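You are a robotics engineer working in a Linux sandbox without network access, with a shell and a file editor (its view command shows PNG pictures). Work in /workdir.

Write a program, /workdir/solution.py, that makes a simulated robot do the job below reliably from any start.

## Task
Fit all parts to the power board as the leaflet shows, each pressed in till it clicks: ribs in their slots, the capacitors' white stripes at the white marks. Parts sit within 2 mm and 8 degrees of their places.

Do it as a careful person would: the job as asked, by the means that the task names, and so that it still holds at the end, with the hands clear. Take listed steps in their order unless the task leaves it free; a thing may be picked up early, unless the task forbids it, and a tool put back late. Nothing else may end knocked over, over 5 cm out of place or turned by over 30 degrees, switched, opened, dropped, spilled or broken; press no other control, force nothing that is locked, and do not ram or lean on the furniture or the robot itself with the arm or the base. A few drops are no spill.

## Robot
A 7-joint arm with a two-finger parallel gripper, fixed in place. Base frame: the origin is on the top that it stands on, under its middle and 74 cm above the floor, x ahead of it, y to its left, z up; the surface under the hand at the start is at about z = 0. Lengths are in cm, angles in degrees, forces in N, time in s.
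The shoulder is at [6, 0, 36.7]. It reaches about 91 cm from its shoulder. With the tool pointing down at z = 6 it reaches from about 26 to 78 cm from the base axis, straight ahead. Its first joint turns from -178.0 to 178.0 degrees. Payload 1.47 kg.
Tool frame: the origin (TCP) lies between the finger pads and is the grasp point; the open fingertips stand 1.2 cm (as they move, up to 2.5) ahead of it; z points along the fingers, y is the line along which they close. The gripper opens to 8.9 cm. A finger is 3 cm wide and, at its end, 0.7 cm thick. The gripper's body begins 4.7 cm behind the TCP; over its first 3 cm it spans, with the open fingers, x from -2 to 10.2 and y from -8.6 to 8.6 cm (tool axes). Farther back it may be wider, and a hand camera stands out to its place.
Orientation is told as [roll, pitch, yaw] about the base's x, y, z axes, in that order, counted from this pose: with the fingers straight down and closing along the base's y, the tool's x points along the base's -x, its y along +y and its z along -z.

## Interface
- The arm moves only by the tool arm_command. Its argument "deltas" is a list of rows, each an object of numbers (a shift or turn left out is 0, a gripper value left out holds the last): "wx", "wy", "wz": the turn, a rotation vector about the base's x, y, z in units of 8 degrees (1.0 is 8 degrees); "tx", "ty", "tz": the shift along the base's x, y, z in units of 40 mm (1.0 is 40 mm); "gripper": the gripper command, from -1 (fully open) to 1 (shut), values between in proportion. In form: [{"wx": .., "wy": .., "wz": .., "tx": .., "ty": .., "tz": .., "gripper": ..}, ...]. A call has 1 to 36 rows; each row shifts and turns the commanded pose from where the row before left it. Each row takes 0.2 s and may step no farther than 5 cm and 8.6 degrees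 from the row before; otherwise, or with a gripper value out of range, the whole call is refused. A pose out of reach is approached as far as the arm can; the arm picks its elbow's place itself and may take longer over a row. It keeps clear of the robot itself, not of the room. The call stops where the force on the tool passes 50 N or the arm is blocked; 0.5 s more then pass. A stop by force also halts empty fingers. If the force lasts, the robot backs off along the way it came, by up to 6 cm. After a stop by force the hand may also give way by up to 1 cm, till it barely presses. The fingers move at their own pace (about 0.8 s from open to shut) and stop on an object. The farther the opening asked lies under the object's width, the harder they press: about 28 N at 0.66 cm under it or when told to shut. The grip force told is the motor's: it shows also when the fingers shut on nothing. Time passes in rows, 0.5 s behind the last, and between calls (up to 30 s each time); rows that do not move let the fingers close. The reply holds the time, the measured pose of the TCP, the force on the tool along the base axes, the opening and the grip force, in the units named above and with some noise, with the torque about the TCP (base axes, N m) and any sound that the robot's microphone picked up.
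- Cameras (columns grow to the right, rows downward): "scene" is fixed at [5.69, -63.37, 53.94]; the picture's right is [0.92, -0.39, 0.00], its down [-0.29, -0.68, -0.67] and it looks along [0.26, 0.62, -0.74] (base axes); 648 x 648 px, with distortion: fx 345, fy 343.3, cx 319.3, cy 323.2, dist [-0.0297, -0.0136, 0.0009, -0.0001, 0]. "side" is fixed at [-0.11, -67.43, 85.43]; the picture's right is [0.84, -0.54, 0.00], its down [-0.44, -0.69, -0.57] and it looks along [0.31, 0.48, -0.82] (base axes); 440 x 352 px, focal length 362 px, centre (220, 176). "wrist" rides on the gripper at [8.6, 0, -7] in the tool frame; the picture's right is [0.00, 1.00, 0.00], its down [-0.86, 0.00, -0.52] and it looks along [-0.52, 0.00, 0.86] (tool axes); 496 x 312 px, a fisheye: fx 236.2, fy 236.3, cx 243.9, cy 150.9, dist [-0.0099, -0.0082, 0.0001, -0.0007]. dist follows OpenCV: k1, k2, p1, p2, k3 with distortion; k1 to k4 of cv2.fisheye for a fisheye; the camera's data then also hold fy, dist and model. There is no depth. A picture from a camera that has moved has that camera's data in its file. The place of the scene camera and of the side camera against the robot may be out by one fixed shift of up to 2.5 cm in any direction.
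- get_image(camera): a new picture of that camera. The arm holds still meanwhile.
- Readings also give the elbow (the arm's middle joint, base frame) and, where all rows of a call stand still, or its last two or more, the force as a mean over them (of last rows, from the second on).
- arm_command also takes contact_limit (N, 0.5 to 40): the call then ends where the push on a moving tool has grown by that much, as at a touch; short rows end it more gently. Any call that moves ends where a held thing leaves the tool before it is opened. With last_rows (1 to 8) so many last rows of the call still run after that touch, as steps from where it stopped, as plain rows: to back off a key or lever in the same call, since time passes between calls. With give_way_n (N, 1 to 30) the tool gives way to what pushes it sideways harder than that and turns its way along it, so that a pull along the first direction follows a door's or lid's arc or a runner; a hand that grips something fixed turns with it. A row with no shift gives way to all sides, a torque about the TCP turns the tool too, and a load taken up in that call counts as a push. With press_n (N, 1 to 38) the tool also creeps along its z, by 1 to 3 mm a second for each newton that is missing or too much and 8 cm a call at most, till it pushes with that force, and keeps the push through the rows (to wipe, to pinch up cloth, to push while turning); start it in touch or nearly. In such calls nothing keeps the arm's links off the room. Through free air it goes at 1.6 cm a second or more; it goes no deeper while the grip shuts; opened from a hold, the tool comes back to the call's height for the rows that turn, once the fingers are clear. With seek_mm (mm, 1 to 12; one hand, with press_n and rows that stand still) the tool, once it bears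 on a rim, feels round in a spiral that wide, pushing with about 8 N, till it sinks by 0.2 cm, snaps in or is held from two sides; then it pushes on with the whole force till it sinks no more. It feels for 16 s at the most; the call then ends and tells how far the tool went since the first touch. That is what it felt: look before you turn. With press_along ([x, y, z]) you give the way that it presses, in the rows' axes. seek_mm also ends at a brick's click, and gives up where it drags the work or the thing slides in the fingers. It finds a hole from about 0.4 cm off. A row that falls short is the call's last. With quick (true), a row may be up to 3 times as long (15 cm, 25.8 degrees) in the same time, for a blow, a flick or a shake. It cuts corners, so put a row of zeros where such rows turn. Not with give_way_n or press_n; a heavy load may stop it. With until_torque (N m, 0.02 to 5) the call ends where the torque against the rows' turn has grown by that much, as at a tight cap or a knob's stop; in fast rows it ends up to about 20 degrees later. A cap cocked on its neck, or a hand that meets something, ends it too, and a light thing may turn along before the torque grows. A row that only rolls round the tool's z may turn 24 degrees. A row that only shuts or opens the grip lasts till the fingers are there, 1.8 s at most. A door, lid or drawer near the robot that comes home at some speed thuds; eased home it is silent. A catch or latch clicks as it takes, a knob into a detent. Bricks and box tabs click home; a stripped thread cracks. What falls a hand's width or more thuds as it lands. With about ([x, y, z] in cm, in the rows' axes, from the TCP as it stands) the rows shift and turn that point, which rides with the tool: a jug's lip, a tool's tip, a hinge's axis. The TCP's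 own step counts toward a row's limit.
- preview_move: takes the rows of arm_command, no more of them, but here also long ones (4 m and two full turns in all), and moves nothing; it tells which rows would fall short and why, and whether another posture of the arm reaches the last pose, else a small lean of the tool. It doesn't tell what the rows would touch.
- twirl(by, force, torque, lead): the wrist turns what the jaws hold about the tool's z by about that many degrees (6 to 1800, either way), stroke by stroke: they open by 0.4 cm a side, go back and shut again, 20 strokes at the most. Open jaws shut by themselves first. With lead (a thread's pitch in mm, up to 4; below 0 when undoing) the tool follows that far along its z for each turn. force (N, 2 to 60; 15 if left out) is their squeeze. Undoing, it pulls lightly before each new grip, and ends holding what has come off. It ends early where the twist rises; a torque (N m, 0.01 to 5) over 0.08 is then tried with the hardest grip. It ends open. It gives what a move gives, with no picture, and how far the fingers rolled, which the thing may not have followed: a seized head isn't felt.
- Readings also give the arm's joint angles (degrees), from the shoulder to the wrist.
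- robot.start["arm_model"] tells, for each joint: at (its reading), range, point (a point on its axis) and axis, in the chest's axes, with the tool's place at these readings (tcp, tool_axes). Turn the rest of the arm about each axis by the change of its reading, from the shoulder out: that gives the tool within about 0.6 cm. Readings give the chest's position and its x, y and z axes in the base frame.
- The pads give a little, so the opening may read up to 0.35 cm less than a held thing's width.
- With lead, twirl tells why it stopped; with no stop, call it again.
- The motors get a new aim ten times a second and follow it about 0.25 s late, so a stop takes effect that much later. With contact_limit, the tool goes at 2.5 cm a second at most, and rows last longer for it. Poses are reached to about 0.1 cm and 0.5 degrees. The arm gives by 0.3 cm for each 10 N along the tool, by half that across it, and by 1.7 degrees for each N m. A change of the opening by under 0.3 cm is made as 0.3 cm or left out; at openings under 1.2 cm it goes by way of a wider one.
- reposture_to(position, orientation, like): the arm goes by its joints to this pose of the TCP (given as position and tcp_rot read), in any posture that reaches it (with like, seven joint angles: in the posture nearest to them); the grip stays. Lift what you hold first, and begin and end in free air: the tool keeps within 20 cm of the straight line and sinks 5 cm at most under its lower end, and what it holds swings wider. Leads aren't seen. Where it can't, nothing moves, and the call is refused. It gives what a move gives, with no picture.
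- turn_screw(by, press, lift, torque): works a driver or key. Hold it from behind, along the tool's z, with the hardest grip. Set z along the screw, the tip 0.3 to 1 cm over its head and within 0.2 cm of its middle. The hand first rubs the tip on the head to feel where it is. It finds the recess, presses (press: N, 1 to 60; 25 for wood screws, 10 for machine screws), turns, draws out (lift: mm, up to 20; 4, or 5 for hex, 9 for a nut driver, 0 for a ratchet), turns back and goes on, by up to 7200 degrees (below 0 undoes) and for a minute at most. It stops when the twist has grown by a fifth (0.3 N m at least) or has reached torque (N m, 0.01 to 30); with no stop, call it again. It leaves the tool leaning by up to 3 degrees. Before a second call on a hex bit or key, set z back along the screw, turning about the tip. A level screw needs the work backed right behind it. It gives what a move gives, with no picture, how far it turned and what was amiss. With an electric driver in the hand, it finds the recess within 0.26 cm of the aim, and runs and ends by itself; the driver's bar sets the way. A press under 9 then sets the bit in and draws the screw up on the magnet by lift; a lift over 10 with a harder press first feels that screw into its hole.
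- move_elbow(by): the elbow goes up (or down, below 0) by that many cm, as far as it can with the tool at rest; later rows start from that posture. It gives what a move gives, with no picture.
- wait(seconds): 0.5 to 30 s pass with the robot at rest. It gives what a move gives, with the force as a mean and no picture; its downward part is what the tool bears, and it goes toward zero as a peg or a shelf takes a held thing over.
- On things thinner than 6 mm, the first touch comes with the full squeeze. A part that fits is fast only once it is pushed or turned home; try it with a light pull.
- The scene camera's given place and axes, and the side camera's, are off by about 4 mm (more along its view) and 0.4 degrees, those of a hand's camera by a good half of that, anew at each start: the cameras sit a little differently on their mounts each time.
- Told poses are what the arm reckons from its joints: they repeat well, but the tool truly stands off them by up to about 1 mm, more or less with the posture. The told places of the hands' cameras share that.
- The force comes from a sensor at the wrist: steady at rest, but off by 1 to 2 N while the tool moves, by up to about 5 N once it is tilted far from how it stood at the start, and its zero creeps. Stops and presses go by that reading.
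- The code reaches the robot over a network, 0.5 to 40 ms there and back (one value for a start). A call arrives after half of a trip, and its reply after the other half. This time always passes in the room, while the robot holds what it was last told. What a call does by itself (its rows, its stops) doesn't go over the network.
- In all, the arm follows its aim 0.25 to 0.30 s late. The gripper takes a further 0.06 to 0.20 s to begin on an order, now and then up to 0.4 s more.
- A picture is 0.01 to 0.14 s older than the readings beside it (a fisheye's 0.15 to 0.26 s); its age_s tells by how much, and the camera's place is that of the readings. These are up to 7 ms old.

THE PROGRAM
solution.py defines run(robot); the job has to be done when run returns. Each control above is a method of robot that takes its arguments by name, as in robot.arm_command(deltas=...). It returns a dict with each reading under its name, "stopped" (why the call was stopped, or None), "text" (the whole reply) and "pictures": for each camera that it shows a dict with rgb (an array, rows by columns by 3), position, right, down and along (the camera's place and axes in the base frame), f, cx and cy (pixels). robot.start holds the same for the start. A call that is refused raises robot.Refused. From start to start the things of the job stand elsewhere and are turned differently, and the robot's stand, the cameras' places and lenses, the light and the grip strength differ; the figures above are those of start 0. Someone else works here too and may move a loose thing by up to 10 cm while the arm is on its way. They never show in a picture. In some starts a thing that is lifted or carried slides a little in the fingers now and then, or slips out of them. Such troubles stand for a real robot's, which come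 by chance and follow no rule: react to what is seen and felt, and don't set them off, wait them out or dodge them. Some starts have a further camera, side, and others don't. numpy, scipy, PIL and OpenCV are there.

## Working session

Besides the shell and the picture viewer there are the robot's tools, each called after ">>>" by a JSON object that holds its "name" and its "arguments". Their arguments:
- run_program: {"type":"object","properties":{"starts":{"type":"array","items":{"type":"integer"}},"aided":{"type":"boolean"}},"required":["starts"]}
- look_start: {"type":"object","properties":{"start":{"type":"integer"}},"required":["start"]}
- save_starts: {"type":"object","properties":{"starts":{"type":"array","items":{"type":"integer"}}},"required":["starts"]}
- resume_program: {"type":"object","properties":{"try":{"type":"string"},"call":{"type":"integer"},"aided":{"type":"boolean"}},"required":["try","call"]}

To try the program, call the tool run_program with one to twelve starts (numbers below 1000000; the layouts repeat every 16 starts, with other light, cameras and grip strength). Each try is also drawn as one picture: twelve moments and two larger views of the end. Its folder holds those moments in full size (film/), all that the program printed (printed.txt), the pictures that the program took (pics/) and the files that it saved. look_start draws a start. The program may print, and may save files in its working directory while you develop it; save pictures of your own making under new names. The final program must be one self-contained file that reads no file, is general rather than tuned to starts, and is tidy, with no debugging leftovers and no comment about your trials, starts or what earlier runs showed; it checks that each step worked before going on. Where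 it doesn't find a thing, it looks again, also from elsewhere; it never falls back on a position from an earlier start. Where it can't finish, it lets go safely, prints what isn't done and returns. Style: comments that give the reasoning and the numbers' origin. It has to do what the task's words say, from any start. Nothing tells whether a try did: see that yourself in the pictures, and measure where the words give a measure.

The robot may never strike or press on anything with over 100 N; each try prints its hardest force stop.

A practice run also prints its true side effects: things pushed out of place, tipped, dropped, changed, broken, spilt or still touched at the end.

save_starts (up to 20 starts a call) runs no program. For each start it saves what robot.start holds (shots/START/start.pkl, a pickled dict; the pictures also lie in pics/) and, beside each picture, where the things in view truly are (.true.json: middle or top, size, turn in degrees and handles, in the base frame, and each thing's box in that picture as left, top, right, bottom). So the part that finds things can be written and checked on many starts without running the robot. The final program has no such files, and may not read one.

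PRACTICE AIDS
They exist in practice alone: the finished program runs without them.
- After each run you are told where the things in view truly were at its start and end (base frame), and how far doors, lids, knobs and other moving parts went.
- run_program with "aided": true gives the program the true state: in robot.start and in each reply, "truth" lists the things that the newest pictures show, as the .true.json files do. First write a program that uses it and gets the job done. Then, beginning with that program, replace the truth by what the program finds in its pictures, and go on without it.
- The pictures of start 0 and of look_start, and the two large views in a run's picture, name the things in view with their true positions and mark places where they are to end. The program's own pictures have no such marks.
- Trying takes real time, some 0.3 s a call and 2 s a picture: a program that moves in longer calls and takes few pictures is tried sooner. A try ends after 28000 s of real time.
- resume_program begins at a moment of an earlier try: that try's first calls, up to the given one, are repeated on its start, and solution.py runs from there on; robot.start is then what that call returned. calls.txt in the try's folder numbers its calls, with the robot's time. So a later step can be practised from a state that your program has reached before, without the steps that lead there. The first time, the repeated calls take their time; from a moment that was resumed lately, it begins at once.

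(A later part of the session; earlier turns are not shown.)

>>> {"name": "run_program", "arguments": {"starts": [127,128,129,130,131,132,133,134,135,136,137,138]}}

```text
start 127: the program ran to its end; ended at 1793 s after 1106 calls; force stops 0; side effects: none; picture: runs/037_start127/film.png
truly, at the start (base frame, cm): capacitor middle [65.8, -52.0, 1.5], turned 67.0 degrees; capacitor middle [59.8, -39.0, 3.4], turned 125.0 degrees; capacitor middle [51.2, -38.6, 1.5], turned 0.0 degrees; capacitor middle [70.5, -28.7, 1.5], turned 169.0 degrees; ring choke middle [30.7, -20.0, 0.9], turned 38.0 degrees; relay middle [47.1, -10.9, 1.3], turned 22.0 degrees; relay middle [47.8, -21.4, 1.3], turned -127.0 degrees; control card middle [5.7, -38.8, 3.2], turned 171.0 degrees; driver card middle [12.0, -39.8, 3.2], turned 171.0 degrees; orange fuse middle [12.7, -35.4, 2.6], turned 171.0 degrees; orange fuse middle [7.0, -30.5, 2.6], turned 171.0 degrees; yellow fuse middle [6.4, -34.4, 2.6], turned 171.0 degrees; orange fuse middle [13.3, -31.4, 2.6], turned 171.0 degrees; short terminal block middle [15.0, -23.9, 1.5], turned 147.0 degrees; long terminal block middle [23.0, -44.1, 1.1], turned -179.0 degrees; power board leaflet middle [37.0, -56.8, 13.3], turned -180.0 degrees
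truly, at the end (base frame, cm): capacitor middle [32.6, -38.9, 4.9], turned -179.0 degrees; capacitor middle [45.2, -38.9, 5.0], turned 180.0 degrees; capacitor middle [36.8, -38.9, 4.9], turned -179.0 degrees; capacitor middle [41.0, -38.9, 4.9], turned -180.0 degrees; ring choke middle [27.4, -38.9, 4.8], turned 0.0 degrees; relay middle [44.8, -34.0, 4.4], turned -179.0 degrees; relay middle [40.4, -34.0, 4.3], turned -180.0 degrees; control card middle [34.6, -34.0, 4.7], turned 180.0 degrees; driver card middle [28.0, -34.0, 4.7], turned 180.0 degrees; orange fuse middle [45.2, -30.9, 4.2], turned 179.0 degrees; orange fuse middle [40.4, -28.2, 4.1], turned 0.0 degrees; yellow fuse middle [40.4, -30.9, 4.1], turned 179.0 degrees; orange fuse middle [45.2, -28.2, 4.1], turned -1.0 degrees; short terminal block middle [33.8, -29.8, 3.9], turned 180.0 degrees; long terminal block middle [28.0, -29.8, 3.9], turned 180.0 degrees; power board leaflet middle [37.0, -56.8, 13.3], turned -180.0 degrees
END fitted 15 troubles 2 sim 1793 real 1916

start 128: the program ran to its end; ended at 1646 s after 1017 calls; force stops 0; side effects: none; picture: runs/037_start128/film.png
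truly, at the start (base frame, cm): capacitor middle [31.8, 11.7, 1.5], turned 72.0 degrees; capacitor middle [45.6, -7.7, 1.5], turned 94.0 degrees; capacitor middle [39.0, -9.4, 3.4], turned -15.0 degrees; capacitor middle [41.2, 4.7, 1.5], turned 167.0 degrees; ring choke middle [53.8, 0.9, 0.9], turned -88.0 degrees; relay middle [12.4, -24.4, 1.3], turned -110.0 degrees; relay middle [27.9, -13.9, 1.8], turned -102.0 degrees; control card middle [26.6, -59.8, 3.2], turned -120.0 degrees; driver card middle [29.8, -54.3, 3.2], turned -120.0 degrees; orange fuse middle [26.0, -52.0, 2.6], turned -120.0 degrees; orange fuse middle [19.3, -55.6, 2.6], turned -120.0 degrees; yellow fuse middle [22.8, -57.6, 2.6], turned -120.0 degrees; orange fuse middle [22.6, -50.0, 2.6], turned -120.0 degrees; short terminal block middle [44.1, -38.3, 1.1], turned 140.0 degrees; long terminal block middle [16.8, -32.1, 0.8], turned 107.0 degrees; power board leaflet middle [58.2, -29.0, 13.3], turned -90.0 degrees
truly, at the end (base frame, cm): capacitor middle [38.9, -24.0, 4.9], turned -89.0 degrees; capacitor middle [38.9, -28.2, 4.9], turned -90.0 degrees; capacitor middle [38.9, -19.8, 4.9], turned -92.0 degrees; capacitor middle [38.9, -32.4, 4.9], turned -90.0 degrees; ring choke middle [38.9, -37.6, 4.8], turned 90.0 degrees; relay middle [34.1, -20.2, 4.3], turned -90.0 degrees; relay middle [34.1, -24.6, 4.3], turned -90.0 degrees; control card middle [34.0, -30.4, 4.7], turned -90.0 degrees; driver card middle [34.0, -37.0, 4.7], turned -90.0 degrees; orange fuse middle [28.2, -19.8, 4.1], turned 90.0 degrees; orange fuse middle [30.9, -19.8, 4.1], turned 90.0 degrees; yellow fuse middle [30.9, -24.6, 4.1], turned -90.0 degrees; orange fuse middle [28.2, -24.6, 4.1],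 turned -90.0 degrees; short terminal block middle [29.8, -31.2, 3.9], turned -90.0 degrees; long terminal block middle [29.8, -37.0, 3.9], turned -90.0 degrees; power board leaflet middle [58.2, -29.0, 13.3], turned -90.0 degrees
END fitted 15 troubles 0 sim 1646 real 1753

start 129: the program ran to its end; ended at 1751 s after 1080 calls; force stops 0; side effects: none; picture: runs/037_start129/film.png
truly, at the start (base frame, cm): capacitor middle [54.4, -17.1, 1.5], turned -5.0 degrees; capacitor middle [48.6, 0.7, 1.5], turned -70.0 degrees; capacitor middle [42.7, -18.3, 1.5], turned 123.0 degrees; capacitor middle [46.9, 5.3, 1.5], turned 160.0 degrees; ring choke middle [30.1, 5.1, 1.4], turned -157.0 degrees; relay middle [23.6, -5.3, 1.3], turned -45.0 degrees; relay middle [56.5, -6.0, 1.3], turned 100.0 degrees; control card middle [12.1, -47.9, 3.2], turned -112.0 degrees; driver card middle [14.6, -42.0, 3.2], turned -112.0 degrees; orange fuse middle [10.5, -40.3, 2.6], turned -112.0 degrees; orange fuse middle [4.3, -44.7, 2.6], turned -112.0 degrees; yellow fuse middle [8.0, -46.2, 2.6], turned -112.0 degrees; orange fuse middle [6.8, -38.8, 2.6], turned -112.0 degrees; short terminal block middle [10.9, -15.2, 0.8], turned 11.0 degrees; long terminal block middle [27.6, -34.6, 1.1], turned -131.0 degrees; power board leaflet middle [41.8, -40.4, 13.3], turned -135.0 degrees
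truly, at the end (base frame, cm): capacitor middle [25.8, -29.2, 4.9], turned -135.0 degrees; capacitor middle [34.7, -20.3, 4.9], turned -135.0 degrees; capacitor middle [28.7, -26.2, 5.0], turned -136.0 degrees; capacitor middle [31.7, -23.2, 4.9], turned -135.0 degrees; ring choke middle [22.1, -32.9, 4.8], turned 45.0 degrees; relay middle [27.8, -20.2, 4.3], turned -135.0 degrees; relay middle [31.0, -17.1, 4.3], turned -135.0 degrees; control card middle [23.8, -24.3, 4.7], turned -135.0 degrees; driver card middle [19.1, -29.0, 4.7], turned -135.0 degrees; orange fuse middle [27.2, -12.7, 4.1], turned -135.0 degrees; orange fuse middle [29.1, -14.7, 4.1], turned 46.0 degrees; yellow fuse middle [25.7, -18.0, 4.2], turned 45.0 degrees; orange fuse middle [23.8, -16.1, 4.1], turned 45.0 degrees; short terminal block middle [20.2, -21.9, 3.9], turned -135.0 degrees; long terminal block middle [16.1, -26.0, 3.9], turned -135.0 degrees; power board leaflet middle [41.8, -40.4, 13.3], turned -135.0 degrees
END fitted 15 troubles 1 sim 1750 real 1834

start 130: the program ran to its end; ended at 1742 s after 1106 calls; force stops 0; side effects: none; picture: runs/037_start130/film.png
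truly, at the start (base frame, cm): capacitor middle [65.6, -43.0, 1.5], turned 20.0 degrees; capacitor middle [48.6, -51.8, 1.5], turned -178.0 degrees; capacitor middle [48.6, -47.0, 1.5], turned -125.0 degrees; capacitor middle [54.2, -17.5, 1.5], turned 87.0 degrees; ring choke middle [63.4, -51.9, 0.9], turned -81.0 degrees; relay middle [36.1, -24.6, 1.6], turned 81.0 degrees; relay middle [35.5, -15.0, 1.3], turned -170.0 degrees; control card middle [-1.1, -30.2, 3.2], turned 153.0 degrees; driver card middle [4.7, -33.1, 3.2], turned 153.0 degrees; orange fuse middle [6.7, -29.2, 2.6], turned 153.0 degrees; orange fuse middle [2.8, -22.7, 2.6], turned 153.0 degrees; yellow fuse middle [0.9, -26.3, 2.6], turned 153.0 degrees; orange fuse middle [8.5, -25.6, 2.6], turned 153.0 degrees; short terminal block middle [-3.4, -24.9, 1.3], turned -99.0 degrees; long terminal block middle [22.2, -18.5, 0.8], turned -92.0 degrees; power board leaflet middle [20.8, -53.9, 13.3], turned 172.0 degrees
truly, at the end (base frame, cm): capacitor middle [31.8, -38.9, 4.9], turned -179.0 degrees; capacitor middle [27.6, -38.9, 5.0], turned -180.0 degrees; capacitor middle [40.2, -38.9, 4.9], turned 179.0 degrees; capacitor middle [36.0, -38.9, 4.9], turned -180.0 degrees; ring choke middle [22.4, -38.9, 4.8], turned 0.0 degrees; relay middle [35.4, -34.0, 4.3], turned 180.0 degrees; relay middle [39.8, -34.0, 4.4], turned 180.0 degrees; control card middle [29.6, -34.0, 4.7], turned 180.0 degrees; driver card middle [23.0, -34.0, 4.7], turned 179.0 degrees; orange fuse middle [40.2, -30.9, 4.2], turned 0.0 degrees; orange fuse middle [35.4, -28.2, 4.1], turned 0.0 degrees; yellow fuse middle [35.4, -30.9, 4.2], turned 180.0 degrees; orange fuse middle [40.2, -28.2, 4.1], turned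 180.0 degrees; short terminal block middle [28.8, -29.8, 3.9], turned 180.0 degrees; long terminal block middle [23.0, -29.8, 3.9], turned 180.0 degrees; power board leaflet middle [20.8, -53.9, 13.3], turned 172.0 degrees
END fitted 15 troubles 2 sim 1742 real 1737

start 131: the program ran to its end; ended at 1473 s after 965 calls; force stops 0; side effects: none; picture: runs/037_start131/film.png
truly, at the start (base frame, cm): capacitor middle [30.6, 76.3, 1.5], turned 61.0 degrees; capacitor middle [50.3, 67.6, 1.5], turned -11.0 degrees; capacitor middle [39.7, 62.9, 1.5], turned 93.0 degrees; capacitor middle [19.5, 65.7, 3.4], turned -94.0 degrees; ring choke middle [44.8, 51.5, 0.9], turned -22.0 degrees; relay middle [22.0, 57.6, 3.0], turned 40.0 degrees; relay middle [24.3, 47.6, 1.6], turned 153.0 degrees; control card middle [32.0, 13.7, 3.2], turned -90.0 degrees; driver card middle [32.0, 20.1, 3.2], turned -90.0 degrees; orange fuse middle [27.6, 20.1, 2.6], turned -90.0 degrees; orange fuse middle [23.6, 13.7, 2.6], turned -90.0 degrees; yellow fuse middle [27.6, 13.7, 2.6], turned -90.0 degrees; orange fuse middle [23.6, 20.1, 2.6], turned -90.0 degrees; short terminal block middle [18.3, 29.2, 0.8], turned -63.0 degrees; long terminal block middle [21.3, 37.6, 0.8], turned -114.0 degrees; kitting block middle [25.5, 16.9, 1.4], turned -90.0 degrees
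truly, at the end (base frame, cm): capacitor middle [38.9, 46.0, 4.9], turned -90.0 degrees; capacitor middle [38.9, 37.6, 4.9], turned -90.0 degrees; capacitor middle [38.9, 41.8, 4.9], turned -90.0 degrees; capacitor middle [38.9, 50.2, 4.9], turned -89.0 degrees; ring choke middle [38.9, 32.4, 4.8], turned 90.0 degrees; relay middle [34.0, 49.8, 4.3], turned -90.0 degrees; relay middle [34.0, 45.4, 4.3], turned -90.0 degrees; control card middle [34.0, 39.6, 4.7], turned -90.0 degrees; driver card middle [34.0, 33.0, 4.7], turned -90.0 degrees; orange fuse middle [30.9, 50.2, 4.1], turned 90.0 degrees; orange fuse middle [28.2, 45.4, 4.2], turned 90.0 degrees; yellow fuse middle [30.9, 45.4, 4.1], turned 90.0 degrees; orange fuse middle [28.2, 50.2, 4.2], turned -90.0 degrees; short terminal block middle [29.8, 38.8, 3.9], turned -90.0 degrees; long terminal block middle [29.8, 33.0, 3.9], turned -90.0 degrees; power board leaflet middle [58.2, 41.0, 13.3], turned -90.0 degrees
END fitted 15 troubles 5 sim 1473 real 1532

start 132: the program ran to its end; ended at 1566 s after 992 calls; force stops 0; side effects: none; picture: runs/037_start132/film.png
truly, at the start (base frame, cm): capacitor middle [67.6, -45.0, 1.5], turned 167.0 degrees; capacitor middle [54.8, -39.0, 3.4], turned 125.0 degrees; capacitor middle [47.0, -40.1, 2.2], turned 77.0 degrees; capacitor middle [59.0, -32.8, 3.4], turned 150.0 degrees; ring choke middle [38.6, -17.8, 0.9], turned -180.0 degrees; relay middle [69.2, -33.2, 1.3], turned -43.0 degrees; relay middle [45.5, -18.4, 1.3], turned -137.0 degrees; control card middle [-0.8, -41.2, 3.2], turned 164.0 degrees; driver card middle [5.4, -43.0, 3.2], turned 164.0 degrees; orange fuse middle [6.6, -38.8, 2.6], turned 164.0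 degrees; orange fuse middle [1.6, -33.1, 2.6], turned 164.0 degrees; yellow fuse middle [0.5, -37.0, 2.6], turned 164.0 degrees; orange fuse middle [7.8, -34.9, 2.6], turned 164.0 degrees; short terminal block middle [23.7, -24.7, 0.8], turned -89.0 degrees; long terminal block middle [26.4, -44.8, 0.8], turned -73.0 degrees; kitting block middle [54.8, -32.8, 1.3], turned -180.0 degrees
truly, at the end (base frame, cm): capacitor middle [31.8, -38.9, 4.9], turned 180.0 degrees; capacitor middle [36.0, -38.9, 4.9], turned -180.0 degrees; capacitor middle [27.6, -38.9, 4.9], turned -180.0 degrees; capacitor middle [40.2, -38.9, 4.9], turned -179.0 degrees; ring choke middle [22.4, -38.9, 4.8], turned 180.0 degrees; relay middle [35.4, -34.0, 4.3], turned -180.0 degrees; relay middle [39.8, -34.0, 4.3], turned 180.0 degrees; control card middle [29.6, -34.0, 4.7], turned 180.0 degrees; driver card middle [23.0, -34.0, 4.7], turned 180.0 degrees; orange fuse middle [40.2, -30.9, 4.1], turned -179.0 degrees; orange fuse middle [35.4, -28.2, 4.1], turned 0.0 degrees; yellow fuse middle [35.4, -30.9, 4.1], turned 180.0 degrees; orange fuse middle [40.2, -28.2, 4.1], turned 0.0 degrees; short terminal block middle [28.8, -29.8, 3.9], turned 180.0 degrees; long terminal block middle [23.0, -29.8, 3.9], turned 180.0 degrees; power board leaflet middle [31.0, -58.2, 13.3], turned 180.0 degrees
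END fitted 15 troubles 2 sim 1566 real 1754

start 133: the program ran to its end; ended at 2161 s after 1267 calls; force stops 0; side effects: none; picture: runs/037_start133/film.png
truly, at the start (base frame, cm): capacitor middle [80.5, 29.2, 1.5], turned -56.0 degrees; capacitor middle [73.6, 24.8, 1.5], turned 71.0 degrees; capacitor middle [60.3, 22.7, 3.4], turned -58.0 degrees; capacitor middle [71.5, 38.6, 1.5], turned 6.0 degrees; ring choke middle [55.3, 17.4, 1.2], turned 57.0 degrees; relay middle [32.0, 10.7, 1.3], turned 101.0 degrees; relay middle [38.9, 25.5, 1.3], turned 171.0 degrees; control card middle [29.4, -18.4, 3.2], turned -126.0 degrees; driver card middle [33.2, -13.2, 3.2], turned -126.0 degrees; orange fuse middle [29.5, -10.6, 2.6], turned -126.0 degrees; orange fuse middle [22.6, -13.5, 2.6], turned -126.0 degrees; yellow fuse middle [25.8, -15.8, 2.6], turned -126.0 degrees; orange fuse middle [26.3, -8.3, 2.6], turned -126.0 degrees; short terminal block middle [29.1, 15.9, 0.8], turned -26.0 degrees; long terminal block middle [26.6, 1.0, 0.8], turned -8.0 degrees; power board leaflet middle [59.3, -12.2, 13.3], turned -130.0 degrees
truly, at the end (base frame, cm): capacitor middle [47.0, -0.9, 4.9], turned -135.0 degrees; capacitor middle [52.9, 5.0, 4.9], turned -135.0 degrees; capacitor middle [55.9, 8.0, 4.9], turned -136.0 degrees; capacitor middle [50.0, 2.1, 4.9], turned -136.0 degrees; ring choke middle [43.3, -4.6, 4.8], turned -135.0 degrees; relay middle [49.1, 8.1, 4.3], turned -135.0 degrees; relay middle [52.2, 11.2, 4.3], turned -135.0 degrees; control card middle [45.0, 4.0, 4.7], turned -135.0 degrees; driver card middle [40.3, -0.7, 4.8], turned -135.0 degrees; orange fuse middle [50.3, 13.7, 4.2], turned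 45.0 degrees; orange fuse middle [45.0, 12.2, 4.1], turned -135.0 degrees; yellow fuse middle [46.9, 10.2, 4.1], turned 45.0 degrees; orange fuse middle [48.4, 15.5, 4.2], turned -135.0 degrees; short terminal block middle [41.4, 6.3, 3.9], turned -135.0 degrees; long terminal block middle [37.3, 2.2, 3.9], turned -135.0 degrees; power board leaflet middle [59.3, -12.2, 13.3], turned -130.0 degrees
END fitted 15 troubles 4 sim 2161 real 2239

start 134: the program ran to its end; ended at 1662 s after 1100 calls; force stops 0; side effects: none; picture: runs/037_start134/film.png
truly, at the start (base frame, cm): capacitor middle [71.7, -44.4, 1.5], turned 17.0 degrees; capacitor middle [66.1, -50.9, 1.5], turned -19.0 degrees; capacitor middle [53.4, -45.5, 1.5], turned -71.0 degrees; capacitor middle [76.5, -32.4, 1.5], turned -45.0 degrees; ring choke middle [54.4, -22.7, 1.5], turned -147.0 degrees; relay middle [65.9, -21.7, 1.6], turned 12.0 degrees; relay middle [44.5, -20.7, 1.3], turned -83.0 degrees; control card middle [10.8, -30.5, 3.2], turned -153.0 degrees; driver card middle [16.5, -27.7, 3.2], turned -153.0 degrees; orange fuse middle [14.5, -23.7, 2.6], turned -153.0 degrees; orange fuse middle [7.0, -23.0, 2.6], turned -153.0 degrees; yellow fuse middle [8.8, -26.6, 2.6], turned -153.0 degrees; orange fuse middle [12.7, -20.1, 2.6], turned -153.0 degrees; short terminal block middle [17.1, -31.3, 1.4], turned 79.0 degrees; long terminal block middle [4.2, -56.7, 0.8], turned -5.0 degrees
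truly, at the end (base frame, cm): capacitor middle [36.8, -38.9, 4.9], turned 178.0 degrees; capacitor middle [32.6, -38.9, 4.9], turned 179.0 degrees; capacitor middle [41.0, -38.9, 4.9], turned 178.0 degrees; capacitor middle [45.2, -39.0, 4.9], turned -177.0 degrees; ring choke middle [27.4, -38.9, 4.8], turned 0.0 degrees; relay middle [44.8, -34.1, 4.3], turned -180.0 degrees; relay middle [40.4, -34.0, 4.3], turned -180.0 degrees; control card middle [34.6, -34.0, 4.7], turned -180.0 degrees; driver card middle [28.0, -34.0, 4.7], turned 180.0 degrees; orange fuse middle [45.2, -30.9, 4.1], turned 180.0 degrees; orange fuse middle [40.4, -28.2, 4.2], turned 0.0 degrees; yellow fuse middle [40.4, -30.9, 4.1], turned -180.0 degrees; orange fuse middle [45.2, -28.2, 4.1], turned 180.0 degrees; short terminal block middle [33.8, -29.8, 3.9], turned -180.0 degrees; long terminal block middle [28.0, -29.8, 3.9], turned 180.0 degrees; power board leaflet middle [37.2, -57.1, 13.3], turned -180.0 degrees
END fitted 15 troubles 1 sim 1662 real 1773

start 135: the program ran to its end; ended at 1666 s after 1081 calls; force stops 0; side effects: none; picture: runs/037_start135/film.png
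truly, at the start (base frame, cm): capacitor middle [61.9, -54.2, 1.5], turned 148.0 degrees; capacitor middle [56.6, -47.3, 1.5], turned -171.0 degrees; capacitor middle [47.3, -45.0, 1.5], turned -34.0 degrees; capacitor middle [71.7, -31.2, 1.5], turned -15.0 degrees; ring choke middle [64.7, -41.2, 0.9], turned -173.0 degrees; relay middle [65.8, -18.5, 1.3], turned 2.0 degrees; relay middle [55.0, -19.9, 1.3], turned -87.0 degrees; control card middle [-1.3, -33.8, 3.2], turned 162.0 degrees; driver card middle [4.8, -35.8, 3.2], turned 162.0 degrees; orange fuse middle [6.2, -31.5, 2.6], turned 162.0 degrees; orange fuse middle [1.3, -25.8, 2.6], turned 162.0 degrees; yellow fuse middle [0.1, -29.6, 2.6], turned 162.0 degrees; orange fuse middle [7.4, -27.7, 2.6], turned 162.0 degrees; short terminal block middle [20.3, -44.6, 0.8], turned 163.0 degrees; long terminal block middle [12.4, -27.7, 1.3], turned 94.0 degrees; kitting block middle [3.7, -28.6, 1.4], turned 162.0 degrees
truly, at the end (base frame, cm): capacitor middle [27.6, -38.9, 4.9], turned -180.0 degrees; capacitor middle [36.0, -38.9, 4.9], turned 180.0 degrees; capacitor middle [40.2, -38.9, 4.9], turned 180.0 degrees; capacitor middle [31.8, -38.9, 4.9], turned -179.0 degrees; ring choke middle [22.4, -38.9, 4.8], turned 0.0 degrees; relay middle [35.4, -34.0, 4.3], turned 180.0 degrees; relay middle [39.8, -34.1, 4.3], turned 180.0 degrees; control card middle [29.7, -34.0, 4.8], turned -180.0 degrees; driver card middle [23.0, -34.0, 4.7], turned 180.0 degrees; orange fuse middle [40.2, -30.9, 4.1], turned 0.0 degrees; orange fuse middle [35.4, -28.2, 4.1], turned 0.0 degrees; yellow fuse middle [35.4, -30.9, 4.1], turned 0.0 degrees; orange fuse middle [40.2, -28.2, 4.2], turned 0.0 degrees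; short terminal block middle [28.8, -29.8, 3.9], turned 180.0 degrees; long terminal block middle [23.0, -29.8, 3.9], turned 180.0 degrees; power board leaflet middle [31.0, -58.2, 13.3], turned 180.0 degrees
END fitted 15 troubles 2 sim 1666 real 1780

start 136: the program ran to its end; ended at 2650 s after 1744 calls; force stops 0; side effects: pb cap on the floor; pb cap on the floor; picture: runs/037_start136/film.png
truly, at the start (base frame, cm): capacitor middle [73.6, 19.1, 1.5], turned -173.0 degrees; capacitor middle [81.2, 6.5, 1.5], turned 100.0 degrees; capacitor middle [65.9, -1.2, 1.5], turned -46.0 degrees; capacitor middle [65.6, 29.0, 1.5], turned -23.0 degrees; ring choke middle [32.3, 2.5, 0.9], turned 99.0 degrees; relay middle [42.8, 12.9, 1.3], turned -24.0 degrees; relay middle [39.2, 26.1, 1.3], turned -140.0 degrees; control card middle [25.7, -20.3, 3.2], turned -132.0 degrees; driver card middle [30.0, -15.6, 3.2], turned -132.0 degrees; orange fuse middle [26.7, -12.6, 2.6], turned -132.0 degrees; orange fuse middle [19.4, -14.7, 2.6], turned -132.0 degrees; yellow fuse middle [22.4, -17.4, 2.6], turned -132.0 degrees; orange fuse middle [23.7, -9.9, 2.6], turned -132.0 degrees; short terminal block middle [36.6, -21.9, 0.8], turned -141.0 degrees; long terminal block middle [58.2, -6.1, 0.8], turned -25.0 degrees; kitting block middle [61.9, 15.5, 1.3], turned -135.0 degrees
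truly, at the end (base frame, cm): capacitor middle [132.1, 38.2, -71.6], turned 92.0 degrees; capacitor middle [52.9, -2.1, 5.0], turned -135.0 degrees; capacitor middle [55.9, 0.9, 4.9], turned -135.0 degrees; capacitor middle [105.5, 36.9, -72.5], turned 113.0 degrees; ring choke middle [43.3, -11.7, 4.8], turned 45.0 degrees; relay middle [52.2, 4.1, 4.3], turned -135.0 degrees; relay middle [49.0, 1.0, 4.3], turned -135.0 degrees; control card middle [45.0, -3.1, 4.8], turned -135.0 degrees; driver card middle [40.3, -7.8, 4.7], turned -135.0 degrees; orange fuse middle [50.2, 6.6, 4.1], turned 45.0 degrees; orange fuse middle [44.9, 5.1, 4.1], turned -135.0 degrees; yellow fuse middle [46.8, 3.2, 4.1], turned 45.0 degrees; orange fuse middle [48.4, 8.5, 4.1], turned -135.0 degrees; short terminal block middle [41.4, -0.7, 3.9], turned -135.0 degrees; long terminal block middle [37.3, -4.8, 3.9], turned -135.0 degrees; power board leaflet middle [62.0, -20.5, 13.3], turned -135.0 degrees
END fitted 13 troubles 14 sim 2650 real 2570

start 137: the program ran to its end; ended at 1601 s after 1037 calls; force stops 0; side effects: none; picture: runs/037_start137/film.png
truly, at the start (base frame, cm): capacitor middle [32.1, 66.6, 1.5], turned 57.0 degrees; capacitor middle [39.0, 54.8, 3.4], turned -145.0 degrees; capacitor middle [35.0, 46.2, 1.5], turned -90.0 degrees; capacitor middle [25.4, 69.7, 1.5], turned -100.0 degrees; ring choke middle [22.3, 28.9, 0.9], turned 89.0 degrees; relay middle [12.8, 57.0, 1.3], turned -53.0 degrees; relay middle [19.4, 39.2, 1.3], turned -68.0 degrees; control card middle [37.6, 4.7, 3.2], turned -97.0 degrees; driver card middle [38.4, 11.0, 3.2], turned -97.0 degrees; orange fuse middle [34.0, 11.6, 2.6], turned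 -97.0 degrees; orange fuse middle [29.2, 5.7, 2.6], turned -97.0 degrees; yellow fuse middle [33.2, 5.2, 2.6], turned -97.0 degrees; orange fuse middle [30.0, 12.1, 2.6], turned -97.0 degrees; short terminal block middle [22.5, 19.5, 0.8], turned -173.0 degrees; long terminal block middle [41.2, -5.6, 0.8], turned -28.0 degrees; power board leaflet middle [55.2, 30.3, 13.3], turned -86.0 degrees
truly, at the end (base frame, cm): capacitor middle [38.8, 31.8, 4.9], turned -89.0 degrees; capacitor middle [38.9, 40.2, 4.9], turned -90.0 degrees; capacitor middle [38.9, 27.6, 4.9], turned -89.0 degrees; capacitor middle [38.8, 36.0, 5.0], turned -88.0 degrees; ring choke middle [38.9, 22.4, 4.8], turned -90.0 degrees; relay middle [34.0, 39.8, 4.3], turned -91.0 degrees; relay middle [34.0, 35.4, 4.3], turned -90.0 degrees; control card middle [34.0, 29.6, 4.7], turned -90.0 degrees; driver card middle [34.0, 23.0, 4.7], turned -90.0 degrees; orange fuse middle [30.9, 40.2, 4.1], turned 90.0 degrees; orange fuse middle [28.2, 35.4, 4.1], turned 90.0 degrees; yellow fuse middle [30.9, 35.4, 4.1], turned 90.0 degrees; orange fuse middle [28.2, 40.2, 4.1], turned 90.0 degrees; short terminal block middle [29.8, 28.8, 3.9], turned -90.0 degrees; long terminal block middle [29.8, 23.0, 3.9], turned -90.0 degrees; power board leaflet middle [55.2, 30.3, 13.3], turned -86.0 degrees
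END fitted 15 troubles 2 sim 1601 real 1730

start 138: the program ran to its end; ended at 1835 s after 1194 calls; force stops 0; side effects: none; picture: runs/037_start138/film.png
truly, at the start (base frame, cm): capacitor middle [81.7, 16.4, 1.5], turned 94.0 degrees; capacitor middle [72.7, 17.6, 1.9], turned -6.0 degrees; capacitor middle [70.7, 13.7, 1.5], turned 19.0 degrees; capacitor middle [79.4, 35.3, 1.5], turned -138.0 degrees; ring choke middle [58.6, 20.7, 1.7], turned 24.0 degrees; relay middle [44.7, 32.4, 1.3], turned 83.0 degrees; relay middle [46.5, 23.3, 1.3], turned -166.0 degrees; control card middle [30.0, -10.8, 3.2], turned -128.0 degrees; driver card middle [33.9, -5.7, 3.2], turned -128.0 degrees; orange fuse middle [30.4, -3.0, 2.6], turned -128.0 degrees; orange fuse middle [23.3, -5.6, 2.6], turned -128.0 degrees; yellow fuse middle [26.5, -8.1, 2.6], turned -128.0 degrees; orange fuse middle [27.2, -0.5, 2.6], turned -128.0 degrees; short terminal block middle [38.1, 19.1, 0.8], turned 29.0 degrees; long terminal block middle [33.3, 6.3, 1.1], turned 122.0 degrees; power board leaflet middle [66.6, -8.6, 13.3], turned -135.0 degrees
truly, at the end (base frame, cm): capacitor middle [53.5, 5.6, 5.0], turned -134.0 degrees; capacitor middle [59.4, 11.5, 5.0], turned -135.0 degrees; capacitor middle [56.5, 8.5, 4.9], turned -135.0 degrees; capacitor middle [50.5, 2.6, 4.9], turned -133.0 degrees; ring choke middle [46.9, -1.1, 4.8], turned -135.0 degrees; relay middle [52.6, 11.6, 4.3], turned -135.0 degrees; relay middle [55.7, 14.7, 4.4], turned -135.0 degrees; control card middle [48.5, 7.5, 4.7], turned -135.0 degrees; driver card middle [43.8, 2.8, 4.7], turned -135.0 degrees; orange fuse middle [53.8, 17.2, 4.2], turned 45.0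 degrees; orange fuse middle [48.5, 15.7, 4.1], turned 44.0 degrees; yellow fuse middle [50.4, 13.8, 4.1], turned -135.0 degrees; orange fuse middle [51.9, 19.1, 4.1], turned 46.0 degrees; short terminal block middle [45.0, 9.9, 3.9], turned -135.0 degrees; long terminal block middle [40.9, 5.8, 3.9], turned -135.0 degrees; power board leaflet middle [66.6, -8.6, 13.3], turned -135.0 degrees
END fitted 15 troubles 5 sim 1835 real 1924
```

```bash
cd /workdir/dev; cp ../final_029.py ../solution.py; cat short.sh; ./short.sh 037_start136 0 900 | cut -c1-200 | head -90
```

```text
#!/bin/bash
# short.sh run [from] [to]: the gist of a log
awk -v a=${2:-0} -v b=${3:-99999} '$1>=a && $1<=b' /workdir/runs/$1/log.txt | grep "TAKE\|!!\|CHAOS\|SLIDE\|STOP\|SOCKET" | grep -v "on purpose" | sed 's/TAKE //; s/orange fuse/OF/g; s/yellow fuse/YF/g; s/control card/CC/g; s/driver card/DC/g; s/ terminal block//g; s/capacitor/cap/g; s/cost /c/; s/ lean / /; s/  */ /g; s/\. / /g; s/\.\]/]/g; s/\[ /[/g' | cut -c1-110
 90 SOCKET 0 cap real 242
 124 cap at [74 19 2] c10.1 w 2.9 mg 0.60 0->0 table[49 27] lying
 162 cap at [49 27 2] c7.8 w 2.9 mg 0.60 30->60 ring nests up
 217 cap at [65 19 3] c1.0 w 2.9 mg 0.60 0->0 board FINAL
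 231 STOP stopped in row 2: the held thing left the tool; the commanded pose is now the measured one fill/inse
 231 !! cap: stopped in row 2: the held thing left the tool; the commanded pose is now the measured one
 286 cap at [66 -1 1] c12.5 w 4.6 mg 0.40 0->0 table[49 27] lying
 333 cap at [49 27 1] c7.8 w 2.9 mg 0.60 30->60 ring nests up
 381 cap at [66 11 3] c0.9 w 2.9 mg 0.60 0->0 board FINAL
 423 SOCKET 1 cap real 640
 423 cap at [81 7 1] c12.8 w 5.0 mg 0.60 15->15 table[49 27] lying
 462 cap at [49 27 1] c7.9 w 2.9 mg 0.40 45->45 ring nests up
 516 cap at [65 19 3] c1.1 w 2.9 mg 0.60 0->0 board FINAL
 559 SOCKET 2 cap real 765
 646 cap at [74 31 2] c7.5 w 2.9 mg 0.40 60->30 ring nests up
 668 STOP the held thing left the tool; the commanded pose is now the measured one fill/set_down/enter/approac
 668 !! cap: the held thing left the tool; the commanded pose is now the measured one
 688 cap at [72 24 2] c7.8 w 2.9 mg 0.40 45->45 ring nests up
 752 cap at [65 18 3] c1.2 w 2.9 mg 0.60 12->0 board FINAL
 778 STOP the held thing left the tool; the commanded pose is now the measured one fill/insert/enter/approach/
 778 !! cap: the held thing left the tool; the commanded pose is now the measured one
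```

View /workdir/runs/037_start136/film.png

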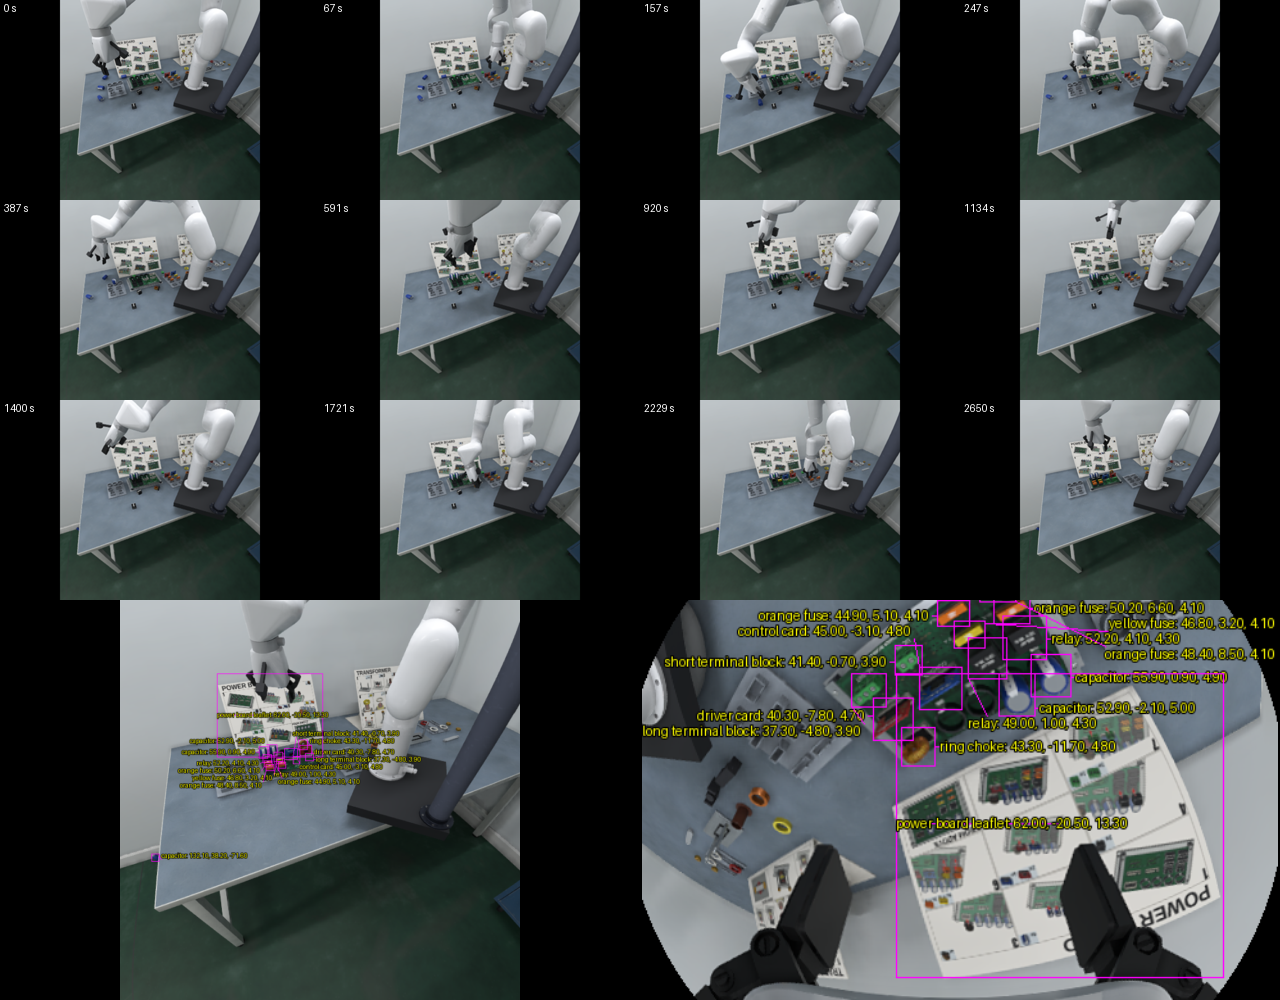

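```bash
cd /workdir/dev; awk '$1>=214 && $1<=250' ../runs/037_start136/log.txt | cut -c1-220 | head -50; echo ......; awk '$1>=644 && $1<=672' ../runs/037_start136/log.txt | cut -c1-220 | head -30;  echo ......; awk '$1>=750 && $1<=800' ../runs/037_start136/log.txt | cut -c1-220 | head -40
```

```text
 217   stripe #32 turned 1.1 
 217 EXAMINE [65. 19.  3.] #29-32 capac  []
 217 TAKE capacitor at [65. 19.  3.] cost 1.0 w 2.9 mg 0.60 lean 0->0 board FINAL
 222   hover #33 moved [ 0.05  0.03 -0.  ] 
 227   took w 2.96 grip 28
 231    STOP stopped in row 2: the held thing left the tool; the commanded pose is now the measured one fill/insert/enter/approach/travel/follow/follow
 231 !! capacitor: stopped in row 2: the held thing left the tool; the commanded pose is now the measured one
 231   let go at [64.97 18.65  7.78] f [0. 0. 0.]
 232     heard: thud, thud
 245 EXAMINE [65. 19.  4.] #34-36  []
......
 646 EXAMINE [74. 31.  2.] #86-88 capac  []
 646 TAKE capacitor at [74. 31.  2.] cost 7.5 w 2.9 mg 0.40 lean 60->30 ring nests up
 658   hover #89 moved [-0.11 -0.09 -0.  ] 
 662   took w 2.96 grip 28
 668    STOP the held thing left the tool; the commanded pose is now the measured one fill/set_down/enter/approach/travel/<genexpr>/swing
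 668 !! capacitor: the held thing left the tool; the commanded pose is now the measured one
 668   let go at [71.58 23.16  5.32] f [ 1. -0.  1.]
......
 752   stripe #98 turned 1.1 
 752 EXAMINE [65. 19.  3.] #95-98 capac  []
 752 TAKE capacitor at [65. 18.  3.] cost 1.2 w 2.9 mg 0.60 lean 12->0 board FINAL
 762   hover #99 moved [ 0.01 -0.01 -0.  ] 
 769   took w 2.96 grip 28
 778    STOP the held thing left the tool; the commanded pose is now the measured one fill/insert/enter/approach/travel/<genexpr>/swing
 778 !! capacitor: the held thing left the tool; the commanded pose is now the measured one
 778   let go at [61.91 10.6  13.82] f [0. 0. 0.]
 781     heard: thud
 792 EXAMINE [62. 11.  2.] #100-102  []
```

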